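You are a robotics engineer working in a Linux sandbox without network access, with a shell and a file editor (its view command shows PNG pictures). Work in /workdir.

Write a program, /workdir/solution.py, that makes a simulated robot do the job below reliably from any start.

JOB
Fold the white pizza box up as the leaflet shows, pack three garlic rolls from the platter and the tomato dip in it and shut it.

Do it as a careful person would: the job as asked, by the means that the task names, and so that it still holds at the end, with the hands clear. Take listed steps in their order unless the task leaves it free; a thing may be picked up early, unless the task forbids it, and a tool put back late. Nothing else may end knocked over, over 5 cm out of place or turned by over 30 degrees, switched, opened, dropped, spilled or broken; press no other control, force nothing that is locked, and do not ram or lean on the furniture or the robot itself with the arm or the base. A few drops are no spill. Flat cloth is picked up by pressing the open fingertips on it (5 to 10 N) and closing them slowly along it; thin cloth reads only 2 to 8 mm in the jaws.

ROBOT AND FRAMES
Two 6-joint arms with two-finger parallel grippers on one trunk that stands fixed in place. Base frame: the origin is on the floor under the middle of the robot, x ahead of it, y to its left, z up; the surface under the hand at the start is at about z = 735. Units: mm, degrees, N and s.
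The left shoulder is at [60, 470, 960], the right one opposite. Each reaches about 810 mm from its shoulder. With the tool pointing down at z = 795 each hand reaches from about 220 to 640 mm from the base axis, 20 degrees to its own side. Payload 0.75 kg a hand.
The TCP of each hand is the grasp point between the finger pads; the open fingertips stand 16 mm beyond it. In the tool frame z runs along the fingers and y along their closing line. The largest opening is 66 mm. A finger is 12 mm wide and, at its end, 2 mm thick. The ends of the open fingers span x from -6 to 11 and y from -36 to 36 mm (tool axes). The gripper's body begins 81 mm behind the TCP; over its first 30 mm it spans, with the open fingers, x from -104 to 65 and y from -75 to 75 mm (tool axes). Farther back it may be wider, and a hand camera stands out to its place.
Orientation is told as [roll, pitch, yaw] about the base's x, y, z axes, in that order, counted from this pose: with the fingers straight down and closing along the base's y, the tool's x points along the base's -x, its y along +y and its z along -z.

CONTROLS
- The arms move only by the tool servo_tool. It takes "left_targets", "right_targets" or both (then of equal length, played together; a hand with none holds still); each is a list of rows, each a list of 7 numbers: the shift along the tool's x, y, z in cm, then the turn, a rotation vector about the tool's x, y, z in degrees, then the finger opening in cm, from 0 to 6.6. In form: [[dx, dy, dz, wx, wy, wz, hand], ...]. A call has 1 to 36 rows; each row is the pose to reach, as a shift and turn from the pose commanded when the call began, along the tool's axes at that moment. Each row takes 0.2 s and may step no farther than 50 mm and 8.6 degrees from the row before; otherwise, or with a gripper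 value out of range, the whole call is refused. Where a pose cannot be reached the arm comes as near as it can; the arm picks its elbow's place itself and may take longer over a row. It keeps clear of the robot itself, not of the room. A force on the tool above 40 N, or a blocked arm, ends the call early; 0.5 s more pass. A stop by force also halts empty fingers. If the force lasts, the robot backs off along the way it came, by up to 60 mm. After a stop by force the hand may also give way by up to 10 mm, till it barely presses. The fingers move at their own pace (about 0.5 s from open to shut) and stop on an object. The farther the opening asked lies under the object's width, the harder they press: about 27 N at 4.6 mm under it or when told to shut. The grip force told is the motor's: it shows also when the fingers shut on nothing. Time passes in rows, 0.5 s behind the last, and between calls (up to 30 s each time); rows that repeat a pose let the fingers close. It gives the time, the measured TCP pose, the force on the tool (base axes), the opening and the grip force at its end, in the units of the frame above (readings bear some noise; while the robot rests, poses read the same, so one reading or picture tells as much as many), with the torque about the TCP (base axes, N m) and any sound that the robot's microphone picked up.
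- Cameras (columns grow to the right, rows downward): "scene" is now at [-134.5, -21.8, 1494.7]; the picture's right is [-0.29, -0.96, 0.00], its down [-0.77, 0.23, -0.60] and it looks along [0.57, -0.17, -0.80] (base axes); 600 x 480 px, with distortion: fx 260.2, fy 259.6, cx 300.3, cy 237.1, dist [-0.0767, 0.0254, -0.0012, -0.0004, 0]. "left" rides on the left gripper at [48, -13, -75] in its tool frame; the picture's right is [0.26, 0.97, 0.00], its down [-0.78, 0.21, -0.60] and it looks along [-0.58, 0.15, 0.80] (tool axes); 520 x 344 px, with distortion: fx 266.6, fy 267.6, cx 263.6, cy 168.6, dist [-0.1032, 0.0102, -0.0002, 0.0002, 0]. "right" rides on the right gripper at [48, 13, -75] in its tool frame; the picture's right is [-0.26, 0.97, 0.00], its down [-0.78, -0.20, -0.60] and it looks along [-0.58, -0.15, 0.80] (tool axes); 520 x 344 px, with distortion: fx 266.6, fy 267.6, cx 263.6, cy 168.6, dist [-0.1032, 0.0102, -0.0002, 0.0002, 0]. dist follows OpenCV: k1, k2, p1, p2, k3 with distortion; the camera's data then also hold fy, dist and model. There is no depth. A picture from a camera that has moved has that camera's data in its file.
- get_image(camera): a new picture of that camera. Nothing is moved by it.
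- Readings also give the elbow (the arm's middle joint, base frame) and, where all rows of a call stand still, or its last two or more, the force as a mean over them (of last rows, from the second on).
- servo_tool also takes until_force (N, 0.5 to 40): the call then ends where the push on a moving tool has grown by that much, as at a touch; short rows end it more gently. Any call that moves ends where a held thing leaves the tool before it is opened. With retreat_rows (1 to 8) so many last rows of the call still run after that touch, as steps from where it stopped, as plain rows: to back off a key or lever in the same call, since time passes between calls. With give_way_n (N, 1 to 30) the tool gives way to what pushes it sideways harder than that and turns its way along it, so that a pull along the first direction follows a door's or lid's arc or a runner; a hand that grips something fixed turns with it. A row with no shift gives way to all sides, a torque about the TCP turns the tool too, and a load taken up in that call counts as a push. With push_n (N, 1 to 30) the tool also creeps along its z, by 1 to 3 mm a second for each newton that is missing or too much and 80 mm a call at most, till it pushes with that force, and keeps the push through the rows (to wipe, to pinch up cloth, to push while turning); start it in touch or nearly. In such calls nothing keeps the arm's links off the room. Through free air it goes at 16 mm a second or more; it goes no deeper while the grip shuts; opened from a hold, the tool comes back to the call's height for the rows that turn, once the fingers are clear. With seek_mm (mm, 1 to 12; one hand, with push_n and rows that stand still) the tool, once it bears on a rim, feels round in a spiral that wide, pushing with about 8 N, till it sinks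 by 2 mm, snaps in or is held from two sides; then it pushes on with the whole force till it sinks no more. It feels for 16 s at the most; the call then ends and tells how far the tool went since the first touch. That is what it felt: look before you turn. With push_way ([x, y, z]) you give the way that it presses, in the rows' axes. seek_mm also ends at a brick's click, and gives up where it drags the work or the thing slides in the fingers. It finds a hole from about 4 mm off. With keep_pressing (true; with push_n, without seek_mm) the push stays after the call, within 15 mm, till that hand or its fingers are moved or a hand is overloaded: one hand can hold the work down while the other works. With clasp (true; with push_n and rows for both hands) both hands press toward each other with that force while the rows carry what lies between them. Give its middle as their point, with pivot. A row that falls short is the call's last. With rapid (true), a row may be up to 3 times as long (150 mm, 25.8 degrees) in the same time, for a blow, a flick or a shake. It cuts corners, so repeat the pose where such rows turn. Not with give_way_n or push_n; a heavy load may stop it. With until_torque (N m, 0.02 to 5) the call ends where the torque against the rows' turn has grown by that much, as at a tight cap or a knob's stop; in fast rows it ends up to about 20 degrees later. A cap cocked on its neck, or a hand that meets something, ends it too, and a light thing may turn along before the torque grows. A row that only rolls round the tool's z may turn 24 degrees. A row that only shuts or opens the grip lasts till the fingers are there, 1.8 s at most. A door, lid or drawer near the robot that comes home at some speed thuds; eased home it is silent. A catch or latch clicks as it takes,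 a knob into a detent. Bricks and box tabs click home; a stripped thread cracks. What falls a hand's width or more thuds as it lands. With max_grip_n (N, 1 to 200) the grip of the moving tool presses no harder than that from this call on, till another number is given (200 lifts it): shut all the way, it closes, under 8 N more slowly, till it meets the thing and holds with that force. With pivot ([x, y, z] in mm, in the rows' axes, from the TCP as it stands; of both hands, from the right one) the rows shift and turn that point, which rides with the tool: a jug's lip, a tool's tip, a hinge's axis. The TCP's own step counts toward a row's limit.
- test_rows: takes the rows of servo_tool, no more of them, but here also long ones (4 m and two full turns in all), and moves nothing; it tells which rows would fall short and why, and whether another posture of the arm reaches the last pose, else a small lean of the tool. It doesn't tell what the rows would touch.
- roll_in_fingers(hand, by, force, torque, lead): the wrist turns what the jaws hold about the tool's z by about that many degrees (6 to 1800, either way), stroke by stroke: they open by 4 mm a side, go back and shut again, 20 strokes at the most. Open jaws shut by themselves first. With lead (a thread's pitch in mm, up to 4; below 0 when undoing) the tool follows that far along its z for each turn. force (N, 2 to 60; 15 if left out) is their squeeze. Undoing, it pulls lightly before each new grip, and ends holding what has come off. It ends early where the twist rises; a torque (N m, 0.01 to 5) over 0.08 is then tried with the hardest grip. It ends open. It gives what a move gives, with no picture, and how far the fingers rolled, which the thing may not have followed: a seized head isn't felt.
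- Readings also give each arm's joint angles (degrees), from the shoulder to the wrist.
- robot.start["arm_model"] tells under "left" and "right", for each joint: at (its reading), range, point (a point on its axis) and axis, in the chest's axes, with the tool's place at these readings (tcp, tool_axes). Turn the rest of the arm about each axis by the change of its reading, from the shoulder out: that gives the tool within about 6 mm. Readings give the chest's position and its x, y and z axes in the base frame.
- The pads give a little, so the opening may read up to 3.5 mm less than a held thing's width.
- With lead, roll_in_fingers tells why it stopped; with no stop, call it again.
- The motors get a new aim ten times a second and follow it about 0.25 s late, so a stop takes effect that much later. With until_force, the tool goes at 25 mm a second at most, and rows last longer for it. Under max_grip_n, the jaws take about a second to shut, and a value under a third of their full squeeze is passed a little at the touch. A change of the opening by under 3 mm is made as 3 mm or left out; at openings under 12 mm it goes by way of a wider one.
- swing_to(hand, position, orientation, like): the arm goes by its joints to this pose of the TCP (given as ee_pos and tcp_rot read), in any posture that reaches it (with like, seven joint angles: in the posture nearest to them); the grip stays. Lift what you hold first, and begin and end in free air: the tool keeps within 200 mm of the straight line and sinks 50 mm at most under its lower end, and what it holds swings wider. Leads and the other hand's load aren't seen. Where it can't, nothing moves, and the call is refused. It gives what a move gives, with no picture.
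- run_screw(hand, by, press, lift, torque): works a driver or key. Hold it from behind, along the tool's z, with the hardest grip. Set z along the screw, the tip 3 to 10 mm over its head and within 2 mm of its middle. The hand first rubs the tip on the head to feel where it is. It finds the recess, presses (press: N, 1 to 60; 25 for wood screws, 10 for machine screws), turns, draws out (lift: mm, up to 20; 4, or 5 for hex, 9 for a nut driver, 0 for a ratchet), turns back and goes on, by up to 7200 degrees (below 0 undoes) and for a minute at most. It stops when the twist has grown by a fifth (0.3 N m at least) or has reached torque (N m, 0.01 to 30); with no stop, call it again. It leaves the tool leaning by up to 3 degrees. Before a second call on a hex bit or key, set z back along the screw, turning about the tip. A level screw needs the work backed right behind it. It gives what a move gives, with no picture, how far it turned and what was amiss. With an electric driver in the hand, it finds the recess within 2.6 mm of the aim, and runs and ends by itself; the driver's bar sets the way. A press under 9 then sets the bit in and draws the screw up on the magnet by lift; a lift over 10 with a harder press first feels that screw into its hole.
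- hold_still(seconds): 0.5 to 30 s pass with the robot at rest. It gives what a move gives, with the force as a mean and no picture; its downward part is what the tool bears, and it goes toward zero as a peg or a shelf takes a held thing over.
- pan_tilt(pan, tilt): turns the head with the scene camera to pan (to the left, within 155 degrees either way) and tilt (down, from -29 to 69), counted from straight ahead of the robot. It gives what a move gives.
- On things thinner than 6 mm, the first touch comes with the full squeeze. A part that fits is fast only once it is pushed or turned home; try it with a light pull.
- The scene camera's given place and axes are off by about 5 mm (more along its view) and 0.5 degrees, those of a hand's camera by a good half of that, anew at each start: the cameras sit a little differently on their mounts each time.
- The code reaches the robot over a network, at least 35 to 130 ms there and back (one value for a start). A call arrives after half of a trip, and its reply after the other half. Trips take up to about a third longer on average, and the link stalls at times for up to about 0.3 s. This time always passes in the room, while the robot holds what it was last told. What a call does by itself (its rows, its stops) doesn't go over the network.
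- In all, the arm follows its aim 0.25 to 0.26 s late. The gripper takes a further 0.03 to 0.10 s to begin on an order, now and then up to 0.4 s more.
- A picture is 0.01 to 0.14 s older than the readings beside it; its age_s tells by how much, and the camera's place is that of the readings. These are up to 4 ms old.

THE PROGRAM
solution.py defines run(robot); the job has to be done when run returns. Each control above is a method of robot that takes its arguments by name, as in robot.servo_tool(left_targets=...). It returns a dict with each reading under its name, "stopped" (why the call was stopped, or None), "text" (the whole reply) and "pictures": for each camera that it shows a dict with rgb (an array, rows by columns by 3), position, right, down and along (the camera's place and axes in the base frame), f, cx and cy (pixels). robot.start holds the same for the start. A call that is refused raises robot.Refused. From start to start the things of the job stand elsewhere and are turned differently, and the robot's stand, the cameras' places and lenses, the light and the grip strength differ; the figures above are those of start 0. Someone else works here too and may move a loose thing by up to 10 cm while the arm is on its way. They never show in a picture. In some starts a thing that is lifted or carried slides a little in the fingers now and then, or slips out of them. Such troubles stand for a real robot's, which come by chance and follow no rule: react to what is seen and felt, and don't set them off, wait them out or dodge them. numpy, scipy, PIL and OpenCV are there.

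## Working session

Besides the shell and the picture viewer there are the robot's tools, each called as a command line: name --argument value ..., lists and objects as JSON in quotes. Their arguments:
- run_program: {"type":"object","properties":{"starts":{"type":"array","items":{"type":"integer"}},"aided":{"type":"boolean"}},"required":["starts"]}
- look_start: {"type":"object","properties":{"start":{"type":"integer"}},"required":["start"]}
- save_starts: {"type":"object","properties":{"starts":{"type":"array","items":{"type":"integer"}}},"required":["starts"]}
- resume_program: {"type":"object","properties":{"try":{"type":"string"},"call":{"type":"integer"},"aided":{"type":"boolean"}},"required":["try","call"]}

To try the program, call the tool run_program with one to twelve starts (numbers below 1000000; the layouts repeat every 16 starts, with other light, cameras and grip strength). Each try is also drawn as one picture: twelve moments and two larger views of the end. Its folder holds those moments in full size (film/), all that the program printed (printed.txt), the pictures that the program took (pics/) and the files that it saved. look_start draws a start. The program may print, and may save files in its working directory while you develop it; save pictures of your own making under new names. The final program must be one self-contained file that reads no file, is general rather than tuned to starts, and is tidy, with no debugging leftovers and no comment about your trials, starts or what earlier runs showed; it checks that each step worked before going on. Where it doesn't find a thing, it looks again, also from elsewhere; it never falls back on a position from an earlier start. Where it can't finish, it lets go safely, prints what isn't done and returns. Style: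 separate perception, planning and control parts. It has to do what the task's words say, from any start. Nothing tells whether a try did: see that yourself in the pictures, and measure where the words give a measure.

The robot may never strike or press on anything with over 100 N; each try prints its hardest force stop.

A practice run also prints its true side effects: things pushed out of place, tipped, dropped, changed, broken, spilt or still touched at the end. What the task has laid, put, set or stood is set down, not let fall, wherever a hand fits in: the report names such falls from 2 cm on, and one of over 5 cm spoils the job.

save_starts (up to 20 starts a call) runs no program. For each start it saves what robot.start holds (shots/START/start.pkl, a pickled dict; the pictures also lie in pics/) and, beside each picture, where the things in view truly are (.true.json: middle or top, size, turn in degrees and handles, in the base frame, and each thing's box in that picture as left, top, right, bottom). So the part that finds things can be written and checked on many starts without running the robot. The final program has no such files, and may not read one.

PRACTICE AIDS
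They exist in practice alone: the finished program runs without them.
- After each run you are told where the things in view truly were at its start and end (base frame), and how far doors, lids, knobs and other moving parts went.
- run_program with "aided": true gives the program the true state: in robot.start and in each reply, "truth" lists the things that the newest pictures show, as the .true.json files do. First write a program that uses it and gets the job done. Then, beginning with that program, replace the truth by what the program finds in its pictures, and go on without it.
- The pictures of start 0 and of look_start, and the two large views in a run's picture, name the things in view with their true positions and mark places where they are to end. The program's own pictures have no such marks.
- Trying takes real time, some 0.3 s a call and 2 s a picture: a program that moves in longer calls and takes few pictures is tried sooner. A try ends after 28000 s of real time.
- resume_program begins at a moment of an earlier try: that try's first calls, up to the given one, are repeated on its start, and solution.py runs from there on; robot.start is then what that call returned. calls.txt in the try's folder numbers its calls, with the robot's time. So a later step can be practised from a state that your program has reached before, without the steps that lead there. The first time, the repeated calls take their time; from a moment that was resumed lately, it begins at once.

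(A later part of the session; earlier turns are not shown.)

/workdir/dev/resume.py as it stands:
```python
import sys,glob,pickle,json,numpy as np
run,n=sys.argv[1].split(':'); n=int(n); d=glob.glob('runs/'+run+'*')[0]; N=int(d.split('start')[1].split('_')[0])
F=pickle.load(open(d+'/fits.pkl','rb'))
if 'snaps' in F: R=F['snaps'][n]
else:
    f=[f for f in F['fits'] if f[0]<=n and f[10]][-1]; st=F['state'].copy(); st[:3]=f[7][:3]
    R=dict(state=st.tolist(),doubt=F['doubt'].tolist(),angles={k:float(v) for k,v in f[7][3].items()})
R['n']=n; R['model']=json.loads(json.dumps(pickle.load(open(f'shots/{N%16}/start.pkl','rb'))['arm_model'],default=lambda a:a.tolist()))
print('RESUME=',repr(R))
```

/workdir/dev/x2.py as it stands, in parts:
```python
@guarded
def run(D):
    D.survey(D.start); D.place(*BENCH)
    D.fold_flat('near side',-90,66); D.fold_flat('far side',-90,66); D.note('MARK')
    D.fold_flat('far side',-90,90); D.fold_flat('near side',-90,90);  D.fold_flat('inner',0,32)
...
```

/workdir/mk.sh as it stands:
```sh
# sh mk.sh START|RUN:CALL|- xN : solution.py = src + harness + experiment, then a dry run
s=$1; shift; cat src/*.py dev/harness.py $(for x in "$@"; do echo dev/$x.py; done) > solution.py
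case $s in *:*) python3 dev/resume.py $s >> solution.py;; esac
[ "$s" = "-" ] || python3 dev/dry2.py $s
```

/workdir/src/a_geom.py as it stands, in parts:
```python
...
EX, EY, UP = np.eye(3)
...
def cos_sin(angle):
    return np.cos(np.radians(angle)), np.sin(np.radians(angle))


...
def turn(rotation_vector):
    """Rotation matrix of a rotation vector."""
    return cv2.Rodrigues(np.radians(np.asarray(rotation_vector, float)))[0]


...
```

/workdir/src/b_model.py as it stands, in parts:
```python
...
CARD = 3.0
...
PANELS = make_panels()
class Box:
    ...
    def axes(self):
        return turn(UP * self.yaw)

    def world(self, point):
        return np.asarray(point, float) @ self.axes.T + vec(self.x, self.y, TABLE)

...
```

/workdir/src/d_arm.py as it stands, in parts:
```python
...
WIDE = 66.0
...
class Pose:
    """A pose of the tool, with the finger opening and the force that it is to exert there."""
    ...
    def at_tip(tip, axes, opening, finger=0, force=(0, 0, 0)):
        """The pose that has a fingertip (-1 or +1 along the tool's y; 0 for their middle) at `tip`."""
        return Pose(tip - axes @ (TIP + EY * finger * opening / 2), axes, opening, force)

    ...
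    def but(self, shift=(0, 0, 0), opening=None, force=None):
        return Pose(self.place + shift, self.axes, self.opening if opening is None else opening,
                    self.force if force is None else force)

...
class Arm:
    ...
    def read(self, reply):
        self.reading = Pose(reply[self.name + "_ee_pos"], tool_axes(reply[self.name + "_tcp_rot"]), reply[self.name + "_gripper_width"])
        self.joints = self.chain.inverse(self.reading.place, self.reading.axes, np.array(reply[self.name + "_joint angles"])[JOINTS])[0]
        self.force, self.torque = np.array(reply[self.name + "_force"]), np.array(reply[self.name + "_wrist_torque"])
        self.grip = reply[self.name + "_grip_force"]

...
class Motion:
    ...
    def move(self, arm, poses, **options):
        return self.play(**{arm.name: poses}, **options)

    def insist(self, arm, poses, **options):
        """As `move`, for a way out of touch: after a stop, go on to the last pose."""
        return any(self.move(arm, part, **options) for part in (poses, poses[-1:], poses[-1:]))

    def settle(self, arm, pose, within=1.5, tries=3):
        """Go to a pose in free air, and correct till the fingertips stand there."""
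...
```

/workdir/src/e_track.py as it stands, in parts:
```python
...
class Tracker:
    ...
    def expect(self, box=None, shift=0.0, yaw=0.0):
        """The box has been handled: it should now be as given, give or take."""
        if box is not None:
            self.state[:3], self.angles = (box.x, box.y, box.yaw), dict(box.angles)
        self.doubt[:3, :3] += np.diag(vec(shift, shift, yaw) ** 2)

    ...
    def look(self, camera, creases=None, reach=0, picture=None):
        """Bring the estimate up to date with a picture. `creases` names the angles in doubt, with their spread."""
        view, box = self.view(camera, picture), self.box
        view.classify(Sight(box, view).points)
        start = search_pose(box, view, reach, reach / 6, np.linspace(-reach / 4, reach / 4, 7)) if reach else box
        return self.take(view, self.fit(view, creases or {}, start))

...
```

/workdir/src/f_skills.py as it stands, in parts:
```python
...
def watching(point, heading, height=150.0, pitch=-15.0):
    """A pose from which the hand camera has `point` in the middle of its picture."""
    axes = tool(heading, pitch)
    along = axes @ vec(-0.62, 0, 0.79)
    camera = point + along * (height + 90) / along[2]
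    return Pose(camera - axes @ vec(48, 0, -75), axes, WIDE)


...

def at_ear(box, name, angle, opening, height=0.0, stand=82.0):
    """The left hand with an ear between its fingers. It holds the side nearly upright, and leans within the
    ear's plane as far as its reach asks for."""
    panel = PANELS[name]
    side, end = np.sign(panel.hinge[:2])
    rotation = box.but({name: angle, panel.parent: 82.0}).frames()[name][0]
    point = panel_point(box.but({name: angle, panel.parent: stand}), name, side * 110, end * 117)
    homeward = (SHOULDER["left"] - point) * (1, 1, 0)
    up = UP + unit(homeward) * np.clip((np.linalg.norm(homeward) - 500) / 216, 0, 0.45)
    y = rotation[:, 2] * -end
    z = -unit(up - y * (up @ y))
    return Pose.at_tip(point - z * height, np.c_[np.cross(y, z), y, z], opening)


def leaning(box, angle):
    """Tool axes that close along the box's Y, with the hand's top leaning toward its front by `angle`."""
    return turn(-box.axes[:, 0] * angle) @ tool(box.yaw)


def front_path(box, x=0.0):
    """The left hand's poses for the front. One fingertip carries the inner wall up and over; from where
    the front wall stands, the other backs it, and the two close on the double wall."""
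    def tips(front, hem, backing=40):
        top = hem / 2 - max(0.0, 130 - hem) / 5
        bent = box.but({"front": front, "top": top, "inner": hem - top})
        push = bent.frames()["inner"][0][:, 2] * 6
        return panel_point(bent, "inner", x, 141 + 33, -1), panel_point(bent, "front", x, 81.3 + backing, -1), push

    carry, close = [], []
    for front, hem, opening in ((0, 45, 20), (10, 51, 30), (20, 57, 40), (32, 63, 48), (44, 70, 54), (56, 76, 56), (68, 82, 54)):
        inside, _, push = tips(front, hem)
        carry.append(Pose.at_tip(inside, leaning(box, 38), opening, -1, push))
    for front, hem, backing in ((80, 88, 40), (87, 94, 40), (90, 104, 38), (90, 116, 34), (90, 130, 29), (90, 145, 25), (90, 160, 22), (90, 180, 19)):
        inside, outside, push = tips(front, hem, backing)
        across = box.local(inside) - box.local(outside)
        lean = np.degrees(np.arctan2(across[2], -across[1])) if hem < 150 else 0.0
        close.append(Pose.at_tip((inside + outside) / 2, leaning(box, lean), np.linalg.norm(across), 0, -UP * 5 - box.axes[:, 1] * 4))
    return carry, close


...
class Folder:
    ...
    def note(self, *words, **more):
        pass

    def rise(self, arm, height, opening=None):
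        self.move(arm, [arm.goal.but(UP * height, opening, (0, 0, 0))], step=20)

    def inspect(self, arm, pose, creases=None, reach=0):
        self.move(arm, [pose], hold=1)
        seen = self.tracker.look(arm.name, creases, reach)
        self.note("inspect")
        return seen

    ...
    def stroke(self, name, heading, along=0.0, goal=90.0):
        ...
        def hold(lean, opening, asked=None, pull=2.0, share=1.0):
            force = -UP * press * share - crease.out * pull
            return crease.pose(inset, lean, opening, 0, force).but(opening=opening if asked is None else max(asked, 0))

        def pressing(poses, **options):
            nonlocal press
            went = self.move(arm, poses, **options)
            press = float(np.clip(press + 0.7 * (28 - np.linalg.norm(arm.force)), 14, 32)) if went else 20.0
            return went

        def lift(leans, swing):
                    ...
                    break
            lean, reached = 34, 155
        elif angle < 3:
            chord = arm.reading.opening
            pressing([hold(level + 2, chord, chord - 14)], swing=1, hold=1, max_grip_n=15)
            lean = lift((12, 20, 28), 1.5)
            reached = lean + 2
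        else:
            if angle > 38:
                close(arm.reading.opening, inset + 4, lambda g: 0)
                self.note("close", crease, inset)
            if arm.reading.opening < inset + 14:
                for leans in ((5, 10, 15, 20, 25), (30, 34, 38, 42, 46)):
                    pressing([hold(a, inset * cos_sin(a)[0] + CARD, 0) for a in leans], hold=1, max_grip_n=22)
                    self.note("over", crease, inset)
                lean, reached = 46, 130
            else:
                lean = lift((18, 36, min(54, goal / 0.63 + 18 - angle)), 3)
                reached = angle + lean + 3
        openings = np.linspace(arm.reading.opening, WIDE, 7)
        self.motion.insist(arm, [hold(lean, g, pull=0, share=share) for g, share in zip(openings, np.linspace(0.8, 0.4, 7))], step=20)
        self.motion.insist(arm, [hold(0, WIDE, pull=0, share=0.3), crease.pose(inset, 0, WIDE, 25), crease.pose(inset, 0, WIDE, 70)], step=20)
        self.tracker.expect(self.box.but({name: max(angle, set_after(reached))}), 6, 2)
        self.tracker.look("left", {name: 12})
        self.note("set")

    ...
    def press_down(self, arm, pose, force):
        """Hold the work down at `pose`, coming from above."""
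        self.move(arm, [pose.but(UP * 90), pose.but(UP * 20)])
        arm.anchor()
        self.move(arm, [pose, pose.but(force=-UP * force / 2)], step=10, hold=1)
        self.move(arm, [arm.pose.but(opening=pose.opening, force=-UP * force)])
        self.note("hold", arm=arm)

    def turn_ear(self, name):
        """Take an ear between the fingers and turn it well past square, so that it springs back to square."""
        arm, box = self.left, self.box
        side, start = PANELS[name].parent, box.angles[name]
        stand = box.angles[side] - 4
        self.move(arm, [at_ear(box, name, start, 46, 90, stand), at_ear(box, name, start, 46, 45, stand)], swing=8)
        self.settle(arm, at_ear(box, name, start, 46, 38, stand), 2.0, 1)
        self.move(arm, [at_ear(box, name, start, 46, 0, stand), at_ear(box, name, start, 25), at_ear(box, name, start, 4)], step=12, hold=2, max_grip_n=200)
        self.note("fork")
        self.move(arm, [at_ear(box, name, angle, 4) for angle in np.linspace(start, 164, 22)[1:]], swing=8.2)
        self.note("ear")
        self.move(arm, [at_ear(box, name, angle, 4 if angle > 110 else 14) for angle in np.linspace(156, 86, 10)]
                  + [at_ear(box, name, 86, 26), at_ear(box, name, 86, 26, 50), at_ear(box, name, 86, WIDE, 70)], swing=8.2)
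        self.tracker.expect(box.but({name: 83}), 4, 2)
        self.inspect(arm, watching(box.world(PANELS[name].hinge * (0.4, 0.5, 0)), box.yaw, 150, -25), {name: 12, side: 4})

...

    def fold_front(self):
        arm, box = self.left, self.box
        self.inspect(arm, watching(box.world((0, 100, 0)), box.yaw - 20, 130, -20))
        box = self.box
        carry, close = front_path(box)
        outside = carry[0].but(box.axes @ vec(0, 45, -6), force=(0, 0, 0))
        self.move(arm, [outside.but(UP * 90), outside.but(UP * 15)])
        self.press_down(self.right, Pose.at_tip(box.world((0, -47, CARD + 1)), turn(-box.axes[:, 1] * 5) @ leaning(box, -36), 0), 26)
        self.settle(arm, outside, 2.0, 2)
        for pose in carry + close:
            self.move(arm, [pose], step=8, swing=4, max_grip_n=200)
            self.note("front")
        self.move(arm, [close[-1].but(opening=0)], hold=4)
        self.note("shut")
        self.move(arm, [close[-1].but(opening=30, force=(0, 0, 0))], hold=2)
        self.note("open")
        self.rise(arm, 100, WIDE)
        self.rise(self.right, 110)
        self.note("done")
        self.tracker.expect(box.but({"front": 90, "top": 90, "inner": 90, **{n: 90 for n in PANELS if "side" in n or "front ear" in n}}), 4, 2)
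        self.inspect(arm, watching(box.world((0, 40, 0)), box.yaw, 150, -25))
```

run_program --starts '[4,13]' --aided true

```text
start 4: the program ran to its end; ended at 473 s after 250 calls; force stops 1, the hardest at 42 N; side effects: none; picture: runs/027_start4/film.png
truly, at the start (base frame, mm): white pizza box middle [407.0, 173.0, 736.0], turned -178.0 degrees; garlic roll middle [378.0, -264.0, 760.0], turned -163.0 degrees; white pizza box inside top [407.0, 172.0, 738.0], turned -178.0 degrees; garlic roll middle [452.0, -295.0, 760.0], turned -123.0 degrees; garlic roll middle [305.0, -233.0, 760.0], turned 157.0 degrees; tomato dip middle [525.0, -326.0, 760.0], turned -113.0 degrees; white pizza box right back ear middle [303.0, 62.0, 736.0], turned to 0.0 degrees (shut 90.0, open 0.0); white pizza box back wall middle [411.0, 65.0, 736.0], turned to -0.0 degrees (shut 90.0, open 0.0); white pizza box right lid wing middle [318.0, -45.0, 736.0], turned to 0.0 degrees (shut 90.0, open 0.0); white pizza box lid middle [415.0, -38.0, 736.0], turned to 0.0 degrees (shut 90.0, open 0.0); white pizza box right side middle [299.0, 169.0, 736.0], turned to -0.0 degrees (shut 90.0, open 0.0); platter middle [415.0, -280.0, 741.0], turned -113.0 degrees; white pizza box left back ear middle [519.0, 70.0, 736.0], turned to 0.0 degrees (shut 90.0, open 0.0); white pizza box left lid wing middle [513.0, -37.0, 736.0], turned to 0.0 degrees (shut 90.0, open 0.0); white pizza box lid flap middle [419.0, -136.0, 736.0], turned to 0.0 degrees (shut 90.0, open 0.0); white pizza box left side middle [515.0, 178.0, 736.0], turned to -0.0 degrees (shut 90.0, open 0.0)
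truly, at the end (base frame, mm): white pizza box middle [378.0, 160.0, 737.0], turned -177.0 degrees; garlic roll middle [378.0, -264.0, 760.0], turned -163.0 degrees; white pizza box inside top [378.0, 159.0, 738.0], turned -177.0 degrees; garlic roll middle [452.0, -295.0, 760.0], turned -123.0 degrees; garlic roll middle [305.0, -233.0, 760.0], turned 157.0 degrees; white pizza box left back ear middle [439.0, 82.0, 767.0], turned to 82.4 degrees (shut 90.0, open 0.0); white pizza box right back ear middle [325.0, 74.0, 768.0], turned to 80.3 degrees (shut 90.0, open 0.0); white pizza box left side middle [463.0, 165.0, 763.0], turned to 81.7 degrees (shut 90.0, open 0.0); white pizza box right front ear middle [316.0, 238.0, 768.0], turned to 83.8 degrees (shut 90.0, open 0.0); white pizza box back wall middle [384.0, 52.0, 736.0], turned to -0.0 degrees (shut 90.0, open 0.0); white pizza box right side middle [292.0, 156.0, 763.0], turned to 80.0 degrees (shut 90.0, open 0.0); white pizza box left front ear middle [430.0, 246.0, 767.0], turned to 81.7 degrees (shut 90.0, open 0.0); white pizza box inner wall middle [369.0, 313.0, 760.0], turned to 64.5 degrees (shut 90.0, open 0.0); white pizza box front wall middle [372.0, 269.0, 737.0], turned to 0.0 degrees (shut 90.0, open 0.0); white pizza box wall top middle [370.0, 298.0, 737.0], turned to -0.2 degrees (shut 90.0, open 0.0); white pizza box lid middle [390.0, -51.0, 736.0], turned to -0.0 degrees (shut 90.0, open 0.0)
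truly, parts that move: white pizza box right back ear turns from 90 (shut) to 0 (open) degrees: 0 at the start, -18.8 to 156.9 on the way, 80.3 at the end; white pizza box back wall turns from 90 (shut) to 0 (open) degrees: -0 at the start, -0.5 to 0.1 on the way, -0 at the end; white pizza box right lid wing turns from 90 (shut) to 0 (open) degrees: 0 at the start, 0 to 0.1 on the way, 0.1 at the end; white pizza box lid turns from 90 (shut) to 0 (open) degrees: 0 at the start, -0.1 to 0.6 on the way, -0 at the end; white pizza box right side turns from 90 (shut) to 0 (open) degrees: -0 at the start, -0 to 145.6 on the way, 80 at the end; white pizza box left back ear turns from 90 (shut) to 0 (open) degrees: 0 at the start, -28 to 155.8 on the way, 82.4 at the end; white pizza box left lid wing turns from 90 (shut) to 0 (open) degrees: 0 at the start, 0 to 0.1 on the way, 0.1 at the end; white pizza box lid flap turns from 90 (shut) to 0 (open) degrees: 0 at the start, 0 to 0.4 on the way, 0.4 at the end
250 472s inspect fit 27 0.34 REJECTED est (378,176,4) F=90 T=90 I=90 Sf=90 Eff=90 Ebf=83 Sn=90 Efn=90 Ebn=82 FIX F FIX T FIX I FIX Sf FIX Eff FIX Sn FIX Efn | (378,160,3) I=64 Sf=82 Eff=82 Ebf=82 Sn=80 Efn=84 Ebn=80

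start 13: the program ran to its end; ended at 528 s after 279 calls; force stops 4, the hardest at 44 N; side effects: none; picture: runs/027_start13/film.png
truly, at the start (base frame, mm): white pizza box middle [411.0, 253.0, 736.0], turned -149.0 degrees; garlic roll middle [561.0, -308.0, 760.0], turned 132.0 degrees; white pizza box inside top [412.0, 252.0, 738.0], turned -149.0 degrees; garlic roll middle [660.0, -182.0, 760.0], turned 52.0 degrees; garlic roll middle [611.0, -245.0, 760.0], turned 92.0 degrees; tomato dip middle [512.0, -371.0, 760.0], turned 142.0 degrees; white pizza box right back ear middle [374.0, 105.0, 736.0], turned to 0.0 degrees (shut 90.0, open 0.0); white pizza box back wall middle [467.0, 160.0, 736.0], turned to -0.0 degrees (shut 90.0, open 0.0); white pizza box right side middle [318.0, 197.0, 736.0], turned to -0.0 degrees (shut 90.0, open 0.0); white pizza box right lid wing middle [438.0, 19.0, 736.0], turned to 0.0 degrees (shut 90.0, open 0.0); white pizza box lid middle [520.0, 72.0, 736.0], turned to 0.0 degrees (shut 90.0, open 0.0); white pizza box left back ear middle [559.0, 217.0, 736.0], turned to 0.0 degrees (shut 90.0, open 0.0); white pizza box right front ear middle [263.0, 289.0, 736.0], turned to -0.0 degrees (shut 90.0, open 0.0); white pizza box left side middle [503.0, 309.0, 736.0], turned to -0.0 degrees (shut 90.0, open 0.0); white pizza box front wall middle [355.0, 346.0, 736.0], turned to -0.0 degrees (shut 90.0, open 0.0); white pizza box left lid wing middle [605.0, 120.0, 736.0], turned to 0.0 degrees (shut 90.0, open 0.0)
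truly, at the end (base frame, mm): white pizza box middle [388.0, 171.0, 737.0], turned -172.0 degrees; white pizza box inside top [388.0, 169.0, 738.0], turned -172.0 degrees; garlic roll middle [660.0, -182.0, 760.0], turned 52.0 degrees; white pizza box left back ear middle [462.0, 98.0, 771.0], turned to 81.7 degrees (shut 90.0, open 0.0); white pizza box right back ear middle [342.0, 81.0, 768.0], turned to 82.3 degrees (shut 90.0, open 0.0); white pizza box left side middle [477.0, 183.0, 762.0], turned to 70.4 degrees (shut 90.0, open 0.0); white pizza box right front ear middle [319.0, 243.0, 768.0], turned to 84.3 degrees (shut 90.0, open 0.0); white pizza box back wall middle [403.0, 64.0, 737.0], turned to 0.0 degrees (shut 90.0, open 0.0); white pizza box right side middle [302.0, 159.0, 763.0], turned to 79.5 degrees (shut 90.0, open 0.0); white pizza box left front ear middle [439.0, 261.0, 771.0], turned to 82.3 degrees (shut 90.0, open 0.0); white pizza box front wall middle [373.0, 278.0, 737.0], turned to 0.2 degrees (shut 90.0, open 0.0); white pizza box wall top middle [369.0, 308.0, 737.0], turned to 1.1 degrees (shut 90.0, open 0.0); white pizza box inner wall middle [365.0, 333.0, 751.0], turned to 30.2 degrees (shut 90.0, open 0.0); white pizza box lid middle [417.0, -38.0, 737.0], turned to -0.0 degrees (shut 90.0, open 0.0); white pizza box left lid wing middle [514.0, -28.0, 737.0], turned to 0.1 degrees (shut 90.0, open 0.0); white pizza box right lid wing middle [321.0, -55.0, 737.0], turned to 0.1 degrees (shut 90.0, open 0.0)
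truly, parts that move: white pizza box right back ear turns from 90 (shut) to 0 (open) degrees: 0 at the start, -13.4 to 156.2 on the way, 82.3 at the end; white pizza box back wall turns from 90 (shut) to 0 (open) degrees: -0 at the start, -0.7 to 0.1 on the way, 0 at the end; white pizza box right side turns from 90 (shut) to 0 (open) degrees: -0 at the start, -0 to 141.5 on the way, 79.5 at the end; white pizza box right lid wing turns from 90 (shut) to 0 (open) degrees: 0 at the start, 0 to 0.1 on the way, 0.1 at the end; white pizza box lid turns from 90 (shut) to 0 (open) degrees: 0 at the start, -0.1 to 1 on the way, -0 at the end; white pizza box left back ear turns from 90 (shut) to 0 (open) degrees: 0 at the start, -38.8 to 157.1 on the way, 81.7 at the end; white pizza box right front ear turns from 90 (shut) to 0 (open) degrees: -0 at the start, -13.4 to 158.1 on the way, 84.3 at the end; white pizza box left side turns from 90 (shut) to 0 (open) degrees: -0 at the start, -0 to 152.3 on the way, 70.4 at the end
279 528s inspect fit 22 0.23 REJECTED est (397,191,10) F=90 T=90 I=90 Sf=90 Eff=90 Ebf=83 Sn=90 Efn=90 Ebn=85 FIX F FIX T FIX I FIX Sf FIX Eff FIX Sn FIX Efn | (388,171,8) I=30 Sf=70 Eff=82 Ebf=82 Sn=80 Efn=84 Ebn=82
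```

```bash
cd /workdir && cut -c1-150 runs/027_start4/log.txt | sed -e 's/ T \[[^]]*\]//' | awk 'NR>5' | grep -v -e squeeze -e "lean 12" -e "lean 20" -e "lean 18" -e fork -e " ear " -e "held thing" | cut -c1-135
```

```text
 11  19s pressed tip [-5 27  4] F [ 2  1 21] g 40/0 | (407,173,2) 
 11  19s pressed tip [  -3 -218    6] F [-6 -5 19] g 40/0 | (407,173,2) 
 12  21s dragged tip [-5 26  4] F [ 7 -5 20] g 40/0 | (406,180,5) 
 12  21s dragged tip [  -4 -218    6] F [-12  -8  21] g 40/0 | (406,180,5) 
 15  25s after drag fit 150 0.66 est (402,178,5)  | (406,180,5) 
 17  29s hover near side fit 110 0.74 est (401,179,5)  | (406,180,5) 
 20  34s down tip [-77  -3   2] F [ 1 -2 20] g 66/0 | (406,180,5) 
 25  43s lean 28 p27 tip [-83  -2   3] F [-8  3 28] g 52/12 | (405,180,5) Sn=32
 28  48s set fit 123 0.80 est (409,177,5) Sn=11 | (414,178,5) Sn=11
 31  53s down tip [-79   0   2] F [ 0 -4 23] g 66/0 | (414,178,5) Sn=11
 34  59s lean 36 p26 tip [-85   2   3] F [-4  1 28] g 49/12 | (412,178,5) Sn=51
 35  61s lean 54 p23 tip [-85   2   2] F [-9  6 31] g 48/11 | (412,178,5) Sn=70
 38  67s set fit 113 0.79 est (409,177,5) Sn=34 | (415,178,5) Sn=33
 41  72s down tip [-75  -2   2] F [-1 -1 22] g 66/0 | (415,178,5) Sn=33
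 46  80s set fit 101 0.69 est (408,177,5) Sn=38 | (414,178,5) Sn=36
 49  86s down tip [-75  -1   3] F [ 2 -5 18] g 66/0 | (414,178,5) Sn=36
 54  94s set fit 107 0.75 est (406,179,5) Sn=39 | (411,180,5) Sn=38
 57  99s down tip [-76   2   2] F [ 1  0 24] g 66/0 | (411,180,5) Sn=38
 59 104s close tip [-78   3   2] F [-3  0 29] g 17/3 | (407,180,5) Sn=74
 60 106s over tip [-84   4   2] F [-1 -1 27] g 2/20 | (408,180,5) Sn=110
 61 108s over tip [-83   3   2] F [-8  7 32] g 10/20 | (411,179,4) Sn=120
 64 113s set fit 103 0.69 est (406,178,5) Sn=64 | (411,179,5) Sn=63
 67 118s hover far side fit 78 0.61 est (404,179,5) Sn=64 | (411,179,5) Sn=63
 70 123s down tip [68  1  2] F [ 3 -3 20] g 66/0 | (411,179,5) Sn=63
 75 134s lean 28 p28 tip [75  2  3] F [ 2 -3 25] g 48/0 | (409,179,5) Sf=13 Sn=63
 78 138s set fit 79 0.63 est (399,180,6) Sf=13 Sn=64 | (406,179,5) Sf=13 Sn=63
 81 143s down tip [66  0  2] F [ 6 -3 20] g 65/0 | (406,179,5) Sf=13 Sn=63
 84 149s lean 36 p30 tip [75 -1  4] F [ 8 -3 19] g 50/8 | (402,179,6) Sf=51 Sn=63
 85 151s lean 54 p32 tip [76 -2  3] F [ 8 -4 24] g 48/12 | (399,179,6) Sf=67 Sn=63
 88 157s set fit 63 0.58 est (390,180,6) Sf=32 Sn=64 | (396,179,6) Sf=30 Sn=62
 90 162s down tip [62  4  2] F [ 5 -3 20] g 65/0 | (396,179,6) Sf=30 Sn=62
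 93 167s lean 36 p30 tip [62  3  3] F [ 4 -6 22] g 35/0 | (395,179,6) Sf=96 Sn=62
 96 172s set fit 50 0.45 REJECTED est (390,180,6) Sf=33 Sn=64 FIX Sf | (392,181,6) Sf=47 Sn=62
 99 177s down tip [68  1  2] F [ 6 -4 26] g 58/0 | (392,181,6) Sf=47 Sn=62
101 181s close tip [68  1  2] F [ 5 -3 26] g 16/1 | (392,181,6) Sf=77 Sn=62
102 184s over tip [74  1  3] F [ 3 -3 24] g 2/20 | (389,180,6) Sf=114 Sn=62
103 186s over tip [73  0  3] F [ 3 -4 24] g 3/18 | (388,181,6) Sf=128 Sn=62
106 191s set fit 63 0.61 est (378,183,6) Sf=69 Sn=64 | (385,182,6) Sf=68 Sn=62
107 193s MARK tip [110  -1 111] F [ 0  0 -2] g 66/0 | (385,182,6) Sf=68 Sn=62
109 195s hover far side fit 62 0.59 est (379,183,6) Sf=69 Sn=64 | (385,182,6) Sf=68 Sn=62
112 200s down tip [31  4  2] F [ 7 -5 21] g 65/0 | (385,182,6) Sf=68 Sn=62
114 204s lean tip [31  1  3] F [ 3 -3 21] g 64/0 | (384,183,6) Sf=95 Sn=62
115 206s close p29 tip [31  2  3] F [ 7 -6 26] g 36/0 | (385,183,6) Sf=127 Sn=62
117 209s close p32 tip [36  4  5] F [1 1 4] g 26/2 | (382,183,6) Sf=137 Eff=-6 Ebf=-6 Sn=62
118 211s close p26 tip [41  2 10] F [ 8  0 35] g 14/13 | (381,184,6) Sf=145 Eff=-16 Ebf=-16 Sn=62
121 216s set fit 73 0.57 est (374,184,6) Sf=82 Sn=64 FIX Eff FIX Ebf | (380,183,6) Sf=81 Eff=-6 Ebf=-6 Sn=62
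124 222s down tip [24  0  2] F [ 5 -4 25] g 66/0 | (380,183,6) Sf=81 Eff=-6 Ebf=-6 Sn=62
126 225s lean tip [22 -1  3] F [-2  1 24] g 64/0 | (380,183,6) Sf=103 Eff=-6 Ebf=-6 Sn=62
127 228s close p24 tip [23 -1  3] F [ 2 -2 26] g 43/0 | (380,183,6) Sf=127 Eff=-6 Ebf=-6 Sn=62
129 230s close p32 tip [28 -1  6] F [1 1 4] g 29/2 | (379,184,6) Sf=141 Eff=-15 Ebf=-15 Sn=62
130 232s close p26 tip [32 -2 10] F [10 -2 35] g 16/15 | (379,184,6) Sf=150 Eff=-28 Ebf=-28 Sn=62
133 237s set fit 76 0.58 est (371,184,6) Sf=86 Eff=-6 Ebf=-6 Sn=64 FIX Eff FIX Ebf | (377,183,6) Sf=86 Eff=-12 Ebf=-12 Sn=62
136 242s hover near side fit 91 0.60 est (369,184,7) Sf=86 Eff=-12 Ebf=-12 Sn=64 | (377,183,6) Sf=86 Eff=-12 Ebf=-12 Sn=62
139 247s down tip [-51  -2   3] F [-2  0 19] g 66/0 | (377,184,6) Sf=86 Eff=-12 Ebf=-12 Sn=62
141 251s lean tip [-50  -1   3] F [-1  2 25] g 64/0 | (377,183,6) Sf=86 Eff=-12 Ebf=-12 Sn=84
142 253s close p26 tip [-52  -1   3] F [-5  5 30] g 34/0 | (376,184,6) Sf=86 Eff=-12 Ebf=-12 Sn=118
143 255s close p26 tip [-53  -1   3] F [-3  2 27] g 23/0 | (376,184,6) Sf=86 Eff=-12 Ebf=-12 Sn=134
144 257s close p20 tip [-57  -2   7] F [-5  5 37] g 13/12 | (376,184,6) Sf=86 Eff=-12 Ebf=-12 Sn=146 Efn=-18 Ebn=-18
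147 262s set fit 88 0.64 est (371,183,6) Sf=86 Eff=-12 Ebf=-12 Sn=86 FIX Sn FIX Efn FIX Ebn | (378,184,6) Sf=86 Eff=-12 Ebf=-12 Sn=79 E
150 268s down tip [-37  -2   2] F [-2 -1 20] g 66/0 | (378,184,6) Sf=86 Eff=-12 Ebf=-12 Sn=79 Efn=-5 Ebn=-5
152 271s lean tip [-36  -2   3] F [ 0  2 27] g 64/0 | (378,184,6) Sf=86 Eff=-12 Ebf=-12 Sn=100 Efn=-5 Ebn=-5
153 273s close p24 tip [-39  -1   3] F [-6  4 29] g 42/0 | (378,184,6) Sf=86 Eff=-12 Ebf=-12 Sn=123 Efn=-5 Ebn=-5
154 276s close p24 tip [-40  -1   3] F [-3  1 29] g 29/0 | (378,184,6) Sf=84 Eff=-12 Ebf=-12 Sn=141 Efn=-15 Ebn=-15
   STOP 155 ['pressing:1020', 'close:1035'] row 6 (left hand): the force on the tool passed its limit at 42 N (th
156 278s close p20 tip [-50  -2  13] F [-2  2  5] g 17/2 | (380,183,5) Sf=84 Eff=-12 Ebf=-12 Sn=139 Efn=-11 Ebn=-11
159 283s set fit 93 0.59 est (376,183,6) Sf=86 Eff=-12 Ebf=-12 Sn=85 Efn=-5 Ebn=-5 | (385,183,5) Sf=84 Eff=-12 Ebf=-12 Sn=83 Efn=-7 Ebn
162 289s hover inner fit 44 0.72 est (377,184,6) Sf=86 Eff=-12 Ebf=-12 Sn=85 Efn=-5 Ebn=-5 | (385,183,5) Sf=84 Eff=-12 Ebf=-12 Sn=83 Ef
165 294s down tip [ -9 136   2] F [ 2 -1 20] g 66/0 | (385,183,5) Sf=84 Eff=-12 Ebf=-12 Sn=83 Efn=-7 Ebn=-7
170 304s lean 28 p25 tip [ -8 141   3] F [-3  8 29] g 52/12 | (386,184,5) T=5 I=28 Sf=84 Eff=-12 Ebf=-12 Sn=82 Efn=-7 Ebn=-7
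173 309s set fit 40 0.68 est (378,183,5) I=6 Sf=86 Eff=-12 Ebf=-12 Sn=85 Efn=-5 Ebn=-5 | (385,181,5) I=8 Sf=84 Eff=-12 Ebf=-12 Sn=82 Ef
176 314s down tip [ -6 139   2] F [ 2  0 22] g 66/0 | (385,181,5) I=8 Sf=84 Eff=-12 Ebf=-12 Sn=82 Efn=-7 Ebn=-7
179 321s lean 36 p26 tip [ -5 141   3] F [-4  4 27] g 51/11 | (386,182,5) T=4 I=46 Sf=84 Eff=-12 Ebf=-12 Sn=82 Efn=-7 Ebn=-7
180 323s lean 54 p25 tip [ -5 144   4] F [-5  6 28] g 47/12 | (386,182,5) I=65 Sf=84 Eff=-12 Ebf=-12 Sn=82 Efn=-7 Ebn=-7
183 328s set fit 45 0.79 est (380,181,6) I=29 Sf=86 Eff=-12 Ebf=-12 Sn=85 Efn=-5 Ebn=-5 | (386,179,4) I=29 Sf=84 Eff=-12 Ebf=-12 Sn=82 
184 331s MARK tip [ -8 176 114] F [ 0 -1 -2] g 66/0 | (386,179,4) I=29 Sf=84 Eff=-12 Ebf=-12 Sn=82 Efn=-7 Ebn=-7
187 336s hold tip [   0 -266    6] F [ 4  3 17] g 40/0 | (386,179,4) I=29 Sf=84 Eff=-12 Ebf=-12 Sn=82 Efn=-7 Ebn=-7
196 357s inspect fit 95 0.77 est (379,179,5) I=29 Sf=86 Eff=-12 Ebf=-12 Sn=84 Efn=82 Ebn=-5 FIX Sn | (384,177,4) I=29 Sf=84 Eff=-12 Ebf
206 384s inspect fit 59 0.45 est (378,178,5) I=29 Sf=86 Eff=79 Ebf=-12 Sn=78 Efn=82 Ebn=-5 FIX Sf | (384,176,4) I=29 Sf=75 Eff=82 Ebf=-
214 409s inspect fit 129 0.85 est (378,179,5) I=29 Sf=83 Eff=79 Ebf=83 Sn=78 Efn=82 Ebn=-5 | (384,176,4) I=29 Sf=83 Eff=82 Ebf=83 Sn=78
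221 429s inspect fit 88 0.83 est (379,178,5) I=29 Sf=83 Eff=79 Ebf=83 Sn=79 Efn=82 Ebn=82 | (384,176,4) I=29 Sf=83 Eff=82 Ebf=83 Sn=80 
222 432s MARK tip [-103  -38  142] F [ 2 -3 -1] g 66/0 | (382,172,3) I=29 Sf=83 Eff=82 Ebf=83 Sn=80 Efn=84 Ebn=80
224 434s inspect fit 104 0.64 est (378,176,4) I=29 Sf=83 Eff=79 Ebf=83 Sn=79 Efn=82 Ebn=82 | (382,172,3) I=29 Sf=83 Eff=82 Ebf=83 Sn=80
228 443s hold tip [ -2 -41   3] F [ 1  1 24] g 0/26 | (382,172,3) I=29 Sf=83 Eff=82 Ebf=83 Sn=80 Efn=84 Ebn=80
230 446s front tip [ -9 192  24] F [-5 15  8] g 19/0 | (384,171,3) I=38 Sf=82 Eff=82 Ebf=83 Sn=80 Efn=84 Ebn=80
231 447s front tip [-12 176  38] F [2 3 0] g 30/0 | (384,170,2) T=9 I=60 Sf=82 Eff=82 Ebf=83 Sn=80 Efn=84 Ebn=80
232 448s front tip [-17 163  46] F [ 1  0 -2] g 40/0 | (384,170,2) F=2 T=2 I=39 Sf=82 Eff=82 Ebf=83 Sn=80 Efn=84 Ebn=80
233 450s front tip [-15 151  56] F [-1  2 -3] g 48/1 | (384,170,2) F=6 T=4 I=42 Sf=82 Eff=82 Ebf=83 Sn=80 Efn=84 Ebn=80
234 451s front tip [-12 138  62] F [-1  3 -2] g 53/1 | (384,170,2) F=7 T=8 I=54 Sf=82 Eff=82 Ebf=83 Sn=80 Efn=84 Ebn=80
235 452s front tip [-10 123  63] F [-1  4  1] g 56/0 | (384,170,2) F=6 T=11 I=71 Sf=82 Eff=82 Ebf=83 Sn=80 Efn=84 Ebn=80
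236 454s front tip [-10 104  57] F [-3  3  1] g 53/0 | (384,170,2) F=5 T=11 I=103 Sf=82 Eff=82 Ebf=83 Sn=80 Efn=84 Ebn=80
237 455s front tip [-8 82 54] F [-2  4  3] g 44/0 | (384,170,2) F=8 T=10 I=129 Sf=82 Eff=82 Ebf=83 Sn=80 Efn=84 Ebn=80
238 456s front tip [-8 71 53] F [ 0  0 -2] g 44/0 | (384,170,2) I=65 Sf=82 Eff=82 Ebf=83 Sn=80 Efn=84 Ebn=80
239 458s front tip [-8 70 47] F [-2  1  0] g 41/0 | (384,170,2) I=65 Sf=82 Eff=82 Ebf=83 Sn=80 Efn=84 Ebn=80
240 459s front tip [-6 70 41] F [-1  2  1] g 38/0 | (384,170,2) I=65 Sf=82 Eff=82 Ebf=83 Sn=80 Efn=84 Ebn=80
241 460s front tip [-5 71 35] F [-2  2  1] g 34/0 | (384,170,2) I=65 Sf=82 Eff=82 Ebf=83 Sn=80 Efn=84 Ebn=80
242 462s front tip [-5 74 31] F [-2  1  0] g 29/0 | (384,170,2) I=65 Sf=82 Eff=82 Ebf=83 Sn=80 Efn=84 Ebn=80
243 463s front tip [-4 76 27] F [-2  2  2] g 21/0 | (384,170,2) I=65 Sf=82 Eff=82 Ebf=83 Sn=80 Efn=84 Ebn=80
244 464s front tip [-5 83 23] F [0 0 0] g 10/0 | (384,170,2) I=65 Sf=82 Eff=82 Ebf=83 Sn=80 Efn=84 Ebn=80
245 466s shut tip [-5 84 23] F [ 1 -1  1] g 0/24 | (384,170,2) I=65 Sf=82 Eff=82 Ebf=83 Sn=80 Efn=84 Ebn=80
246 467s open tip [-2 87 22] F [ 1 -1  0] g 30/0 | (384,170,2) I=65 Sf=82 Eff=82 Ebf=83 Sn=80 Efn=84 Ebn=80
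248 471s done tip [  6  99 126] F [ 0 -1 -1] g 66/0 | (378,160,3) I=64 Sf=82 Eff=82 Ebf=82 Sn=80 Efn=84 Ebn=80
250 472s inspect fit 27 0.34 REJECTED est (378,176,4) F=90 T=90 I=90 Sf=90 Eff=90 Ebf=83 Sn=90 Efn=90 Ebn=82 FIX F FIX T FIX I FIX Sf F
```

```bash
cd /workdir && for r in 027_start4 027_start13; do awk '/MARK/{n++} n==2' runs/$r/log.txt | grep -v "held thing" | sed -e 's/ T \[[^]]*\]//' -e 's/est ([^|]*|/|/' -e 's/I=[0-9]* //' | cut -c1-150; done; awk '/MARK/{n++} n==3' runs/027_start13/log.txt | sed -e 's/ T \[[^]]*\]//' -e 's/ Sf=.*//' | head -9;  grep -e STOP -e SHORT runs/027_start13/log.txt | grep -v "held thing"
```

```text
184 331s MARK tip [ -8 176 114] F [ 0 -1 -2] g 66/0 | (386,179,4) Sf=84 Eff=-12 Ebf=-12 Sn=82 Efn=-7 Ebn=-7
187 336s hold tip [   0 -266    6] F [ 4  3 17] g 40/0 | (386,179,4) Sf=84 Eff=-12 Ebf=-12 Sn=82 Efn=-7 Ebn=-7
190 343s fork tip [-98 119  29] F [-1  1  0] g 4/0 | (386,179,4) Sf=84 Eff=-12 Ebf=-12 Sn=82 Efn=-7 Ebn=-7
191 349s ear tip [-80  43  34] F [ 1 -2 -1] g 5/4 | (386,179,4) Sf=84 Eff=-12 Ebf=-12 Sn=74 Efn=157 Ebn=-7
196 357s inspect fit 95 0.77 | (384,177,4) Sf=84 Eff=-12 Ebf=-12 Sn=78 Efn=84 Ebn=-7
199 366s fork tip [ 86 121  28] F [ 1 -1  1] g 4/0 | (384,176,4) Sf=84 Eff=-12 Ebf=-12 Sn=78 Efn=84 Ebn=-7
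201 375s ear tip [68 47 31] F [-3  3  2] g 5/6 | (384,176,4) Sf=75 Eff=156 Ebf=-12 Sn=78 Efn=84 Ebn=-7
206 384s inspect fit 59 0.45 | (384,176,4) Sf=75 Eff=82 Ebf=-12 Sn=78 Efn=84 Ebn=-7
209 394s fork tip [  86 -108   24] F [ 3 -2 -2] g 4/0 | (384,176,4) Sf=81 Eff=82 Ebf=-8 Sn=78 Efn=84 Ebn=-7
211 404s ear tip [ 66 -37  31] F [-3  1  1] g 4/33 | (384,176,4) Sf=78 Eff=82 Ebf=156 Sn=78 Efn=84 Ebn=-7
214 409s inspect fit 129 0.85 | (384,176,4) Sf=83 Eff=82 Ebf=83 Sn=78 Efn=84 Ebn=-7
217 418s fork tip [ -93 -117   30] F [-2  1  1] g 4/0 | (384,176,4) Sf=83 Eff=82 Ebf=83 Sn=78 Efn=84 Ebn=-3
218 424s ear tip [-78 -40  33] F [ 2 -3  0] g 5/2 | (384,176,4) Sf=83 Eff=82 Ebf=83 Sn=78 Efn=84 Ebn=157
221 429s inspect fit 88 0.83 | (384,176,4) Sf=83 Eff=82 Ebf=83 Sn=80 Efn=84 Ebn=80
210 378s MARK tip [ -5 170 113] F [-2 -1 -2] g 66/0 | (399,192,10) Sf=83 Eff=-17 Ebf=-18 Sn=84 Efn=-9 Ebn=-9
213 384s hold tip [  -2 -271    7] F [ 5  3 24] g 40/0 | (399,192,10) Sf=83 Eff=-17 Ebf=-18 Sn=84 Efn=-9 Ebn=-9
216 391s fork tip [-95 115  29] F [1 0 2] g 4/0 | (399,192,10) Sf=83 Eff=-17 Ebf=-18 Sn=84 Efn=-9 Ebn=-9
218 402s ear tip [-78  40  34] F [ 2 -3 -1] g 4/3 | (400,192,10) Sf=83 Eff=-17 Ebf=-18 Sn=78 Efn=158 Ebn=-9
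221 407s inspect fit 62 0.62 | (399,192,10) Sf=83 Eff=-17 Ebf=-18 Sn=76 Efn=85 Ebn=-9
224 416s fork tip [ 96 115  27] F [-1  1  1] g 4/1 | (399,192,10) Sf=82 Eff=-20 Ebf=-18 Sn=76 Efn=85 Ebn=-9
226 425s ear tip [72 42 32] F [-4  4  2] g 6/5 | (400,192,10) Sf=72 Eff=156 Ebf=-18 Sn=76 Efn=85 Ebn=-9
231 433s inspect fit 60 0.46 | (400,192,10) Sf=74 Eff=83 Ebf=-18 Sn=76 Efn=84 Ebn=-9
234 442s fork tip [  94 -112   24] F [ 2 -2 -1] g 4/0 | (400,192,10) Sf=75 Eff=83 Ebf=-16 Sn=76 Efn=84 Ebn=-9
236 452s ear tip [ 70 -44  32] F [-4  3  3] g 5/3 | (400,192,10) Sf=75 Eff=82 Ebf=157 Sn=78 Efn=84 Ebn=-9
241 460s inspect fit 111 0.82 | (400,192,10) Sf=70 Eff=82 Ebf=82 Sn=78 Efn=84 Ebn=-9
244 469s fork tip [ -94 -121   29] F [-2  3  0] g 5/0 | (400,192,10) Sf=70 Eff=82 Ebf=82 Sn=84 Efn=84 Ebn=-7
246 479s ear tip [-76 -42  32] F [ 1 -2  0] g 5/2 | (400,192,10) Sf=70 Eff=82 Ebf=82 Sn=78 Efn=84 Ebn=156
249 484s inspect fit 65 0.71 | (400,192,10) Sf=70 Eff=82 Ebf=82 Sn=80 Efn=84 Ebn=82
250 487s MARK tip [-96 -40 141] F [ 2 -1 -1] g 66/0 | (396,187,9) I=30
252 489s inspect fit 46 0.35 REJECTED est (397,191,10) I=28
256 498s hold tip [  6 -45   6] F [ 9  9 25] g 0/16 | (396,187,9) I=30
259 502s front tip [ -2 189  25] F [-8 16 10] g 19/0 | (398,185,8) I=39
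260 503s front tip [ -5 172  38] F [ 2  2 -2] g 30/0 | (398,185,8) I=32
261 504s front tip [ -6 163  48] F [ 1  1 -2] g 40/1 | (398,185,8) T=2 I=37
262 505s front tip [ -3 149  59] F [ 0  0 -2] g 48/0 | (398,185,8) I=30
263 506s front tip [ -3 134  63] F [-1  1 -2] g 54/0 | (398,185,8) I=30
264 508s front tip [ -3 116  64] F [-1  1  0] g 57/0 | (398,185,8) I=30
   STOP 41 ['<genexpr>:690', 'insist:690'] row 2 (left hand): the force on the tool passed its limit at 44 N (th
   STOP 156 ['pressing:1020', 'close:1035'] row 4 (left hand): the force on the tool passed its limit at 44 N (th
   STOP 169 ['pressing:1020', 'close:1035'] row 6 (left hand): the force on the tool passed its limit at 44 N (th
   STOP 181 ['pressing:1020', 'close:1035'] row 6 (left hand): the force on the tool passed its limit at 43 N (th
```

```bash
cd /workdir
python3 - <<'E'
p='src/d_arm.py'; s=open(p).read()
s=s.replace('''                length = min(int(re.search(r"row (\\d+)", stop + " row 36").group(1)), length)
            paths = {name: [pose for pose, _ in plan[length:]] for name, plan in plans.items() if plan[length:]}
''','''                length = min(int(re.search(r"row (\\d+)", stop + " row 36").group(1)), length)
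                plans = {name: plan + plan[-1:] * (length + 1 - len(plan)) for name, plan in plans.items()}
            paths = {name: [pose for pose, _ in plan[length:]] for name, plan in plans.items() if plan[length:]}
''')
open(p,'w').write(s)
p='src/f_skills.py'; s=open(p).read()
s=s.replace('''        self.move(arm, [arm.goal.but(UP * height, opening, (0, 0, 0))], step=20)
''','''        pose = arm.goal
        eased = [pose.but(force=pose.force / 2), pose.but(force=(0, 0, 0))] * bool(pose.force.any())
        self.motion.insist(arm, [*eased, pose.but(UP * 8, force=(0, 0, 0)), pose.but(UP * height, opening, (0, 0, 0))], step=25)
        self.tracker.expect(None, 4 * len(eased), len(eased))
''')
s=s.replace('''def at_ear(box, name, angle, opening, height=0.0, stand=82.0):''','''def at_ear(box, name, angle, opening, height=0.0, stand=85.0, lead=0.0):''')
s=s.replace('''box.but({name: angle, panel.parent: 82.0})''','''box.but({name: angle + lead, panel.parent: 85.0})''')
s=s.replace('''[at_ear(box, name, angle, 4) for angle in np.linspace(start, 164, 22)[1:]]''','''[at_ear(box, name, angle, 4, lead=angle / 20) for angle in np.linspace(start, 158, 23)[1:]]''')
s=s.replace('''[at_ear(box, name, angle, 4 if angle > 110 else 14) for angle in np.linspace(156, 86, 10)]
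                  + [at_ear(box, name, 86, 26),''','''[at_ear(box, name, angle, 4, lead=(angle - 86) / 9) for angle in np.linspace(151, 86, 10)]
                  + [at_ear(box, name, 86, 4, stand=93), at_ear(box, name, 86, 26),''')
s=s.replace('''    for front, hem, opening in ((0, 45, 20), (10, 51, 30), (20, 57, 40), (32, 63, 48), (44, 70, 54), (56, 76, 56), (68, 82, 54)):''',
'''    carry += [Pose.at_tip(box.world((x, y, z)), leaning(box, 38), 0) for y, z in ((210, 9), (183, 9), (174, 16))]
    for front, hem, opening in ((0, 45, 0), (10, 51, 0), (20, 57, 14), (32, 63, 32), (44, 70, 48), (56, 76, 56), (68, 82, 54)):''')
a=s.index("    def fold_front(")
s=s[:a]+'''    def fold_front(self):
        arm = self.left
        view = watching(self.box.world((0, 110, 0)), self.box.yaw - 20, 130, -20)
        self.inspect(arm, view, reach=12)
        box = self.box
        self.press_down(self.right, Pose.at_tip(box.world((0, -47, CARD + 1)), turn(-box.axes[:, 1] * 5) @ leaning(box, -36), 0), 26)
        self.tracker.expect(None, 3, 1)
        self.tracker.look("left")
        self.note("held")
        box = self.box
        carry, close = front_path(box)
        self.move(arm, [carry[0].but(UP * 90), carry[0].but(UP * 12)])
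        self.settle(arm, carry[0], 2.0, 2)
        for pose in carry[1:] + close:
            self.move(arm, [pose], step=8, swing=4, max_grip_n=200)
            self.note("front")
        self.move(arm, [close[-1].but(opening=0)], hold=4)
        self.note("shut")
        self.move(arm, [close[-1].but(opening=30, force=(0, 0, 0))], hold=2)
        self.note("open")
        self.rise(arm, 100, WIDE)
        self.rise(self.right, 110)
        self.note("done")
        self.tracker.expect(box.but({"front": 90, "top": 90, "inner": 90, **{n: 90 for n in PANELS if "side" in n or "front ear" in n}}), 4, 2)
        self.inspect(arm, watching(box.world((0, 40, 0)), box.yaw, 150, -25), reach=12)
'''
s=s.replace('''            if angle > 38:
                close(arm.reading.opening, inset + 4, lambda g: 0)
                self.note("close", crease, inset)
            if arm.reading.opening < inset + 14:
                for leans in ((5, 10, 15, 20, 25), (30, 34, 38, 42, 46)):
                    pressing([hold(a, inset * cos_sin(a)[0] + CARD, 0) for a in leans], hold=1, max_grip_n=22)
                    self.note("over", crease, inset)
                lean, reached = 46, 130
            else:
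                lean = lift((18, 36, min(54, goal / 0.63 + 18 - angle)), 3)
                reached = angle + lean + 3
''','''            lean = lift((18, 36, min(54, goal / 0.63 + 18 - angle)), 3) if angle < 40 else 0
            reached = angle + lean + 3
            if goal > 45 and (angle >= 40 or angle > 24 and arm.grip < 3 and lean < 46):
                close(arm.reading.opening, inset + 4, lambda g: lean)
                self.note("close", crease, inset)
                if arm.reading.opening < inset + 14:
                    for leans in np.linspace(lean, 46, 11)[1:].reshape(2, 5):
                        pressing([hold(a, inset * cos_sin(a)[0] + CARD, 0) for a in leans], hold=1, max_grip_n=22)
                        self.note("over", crease, inset)
                    lean, reached = 46, 130
''')
open(p,'w').write(s)
open('dev/x4.py','w').write('''@guarded
def run(D):
    D.fold_front()
''')
E
cat > dev/lg.sh <<'E'
# sh dev/lg.sh RUN [sed-range] : compact log
grep -v "held thing" runs/$1*/log.txt | sed -e 's/ T \[[^]]*\]//' -e 's/  */ /g' -e 's/\[ /[/g' | sed -n "${2:-1,\$}p" | cut -c1-${3:-170}
E
sh mk.sh 027_start4:222 x4 2>&1 | grep -v "table"
```

```text
  !! 29 [('fold_front', 1145), ('inspect', 949)] {'hands': 13}
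dry ok 29 calls
```

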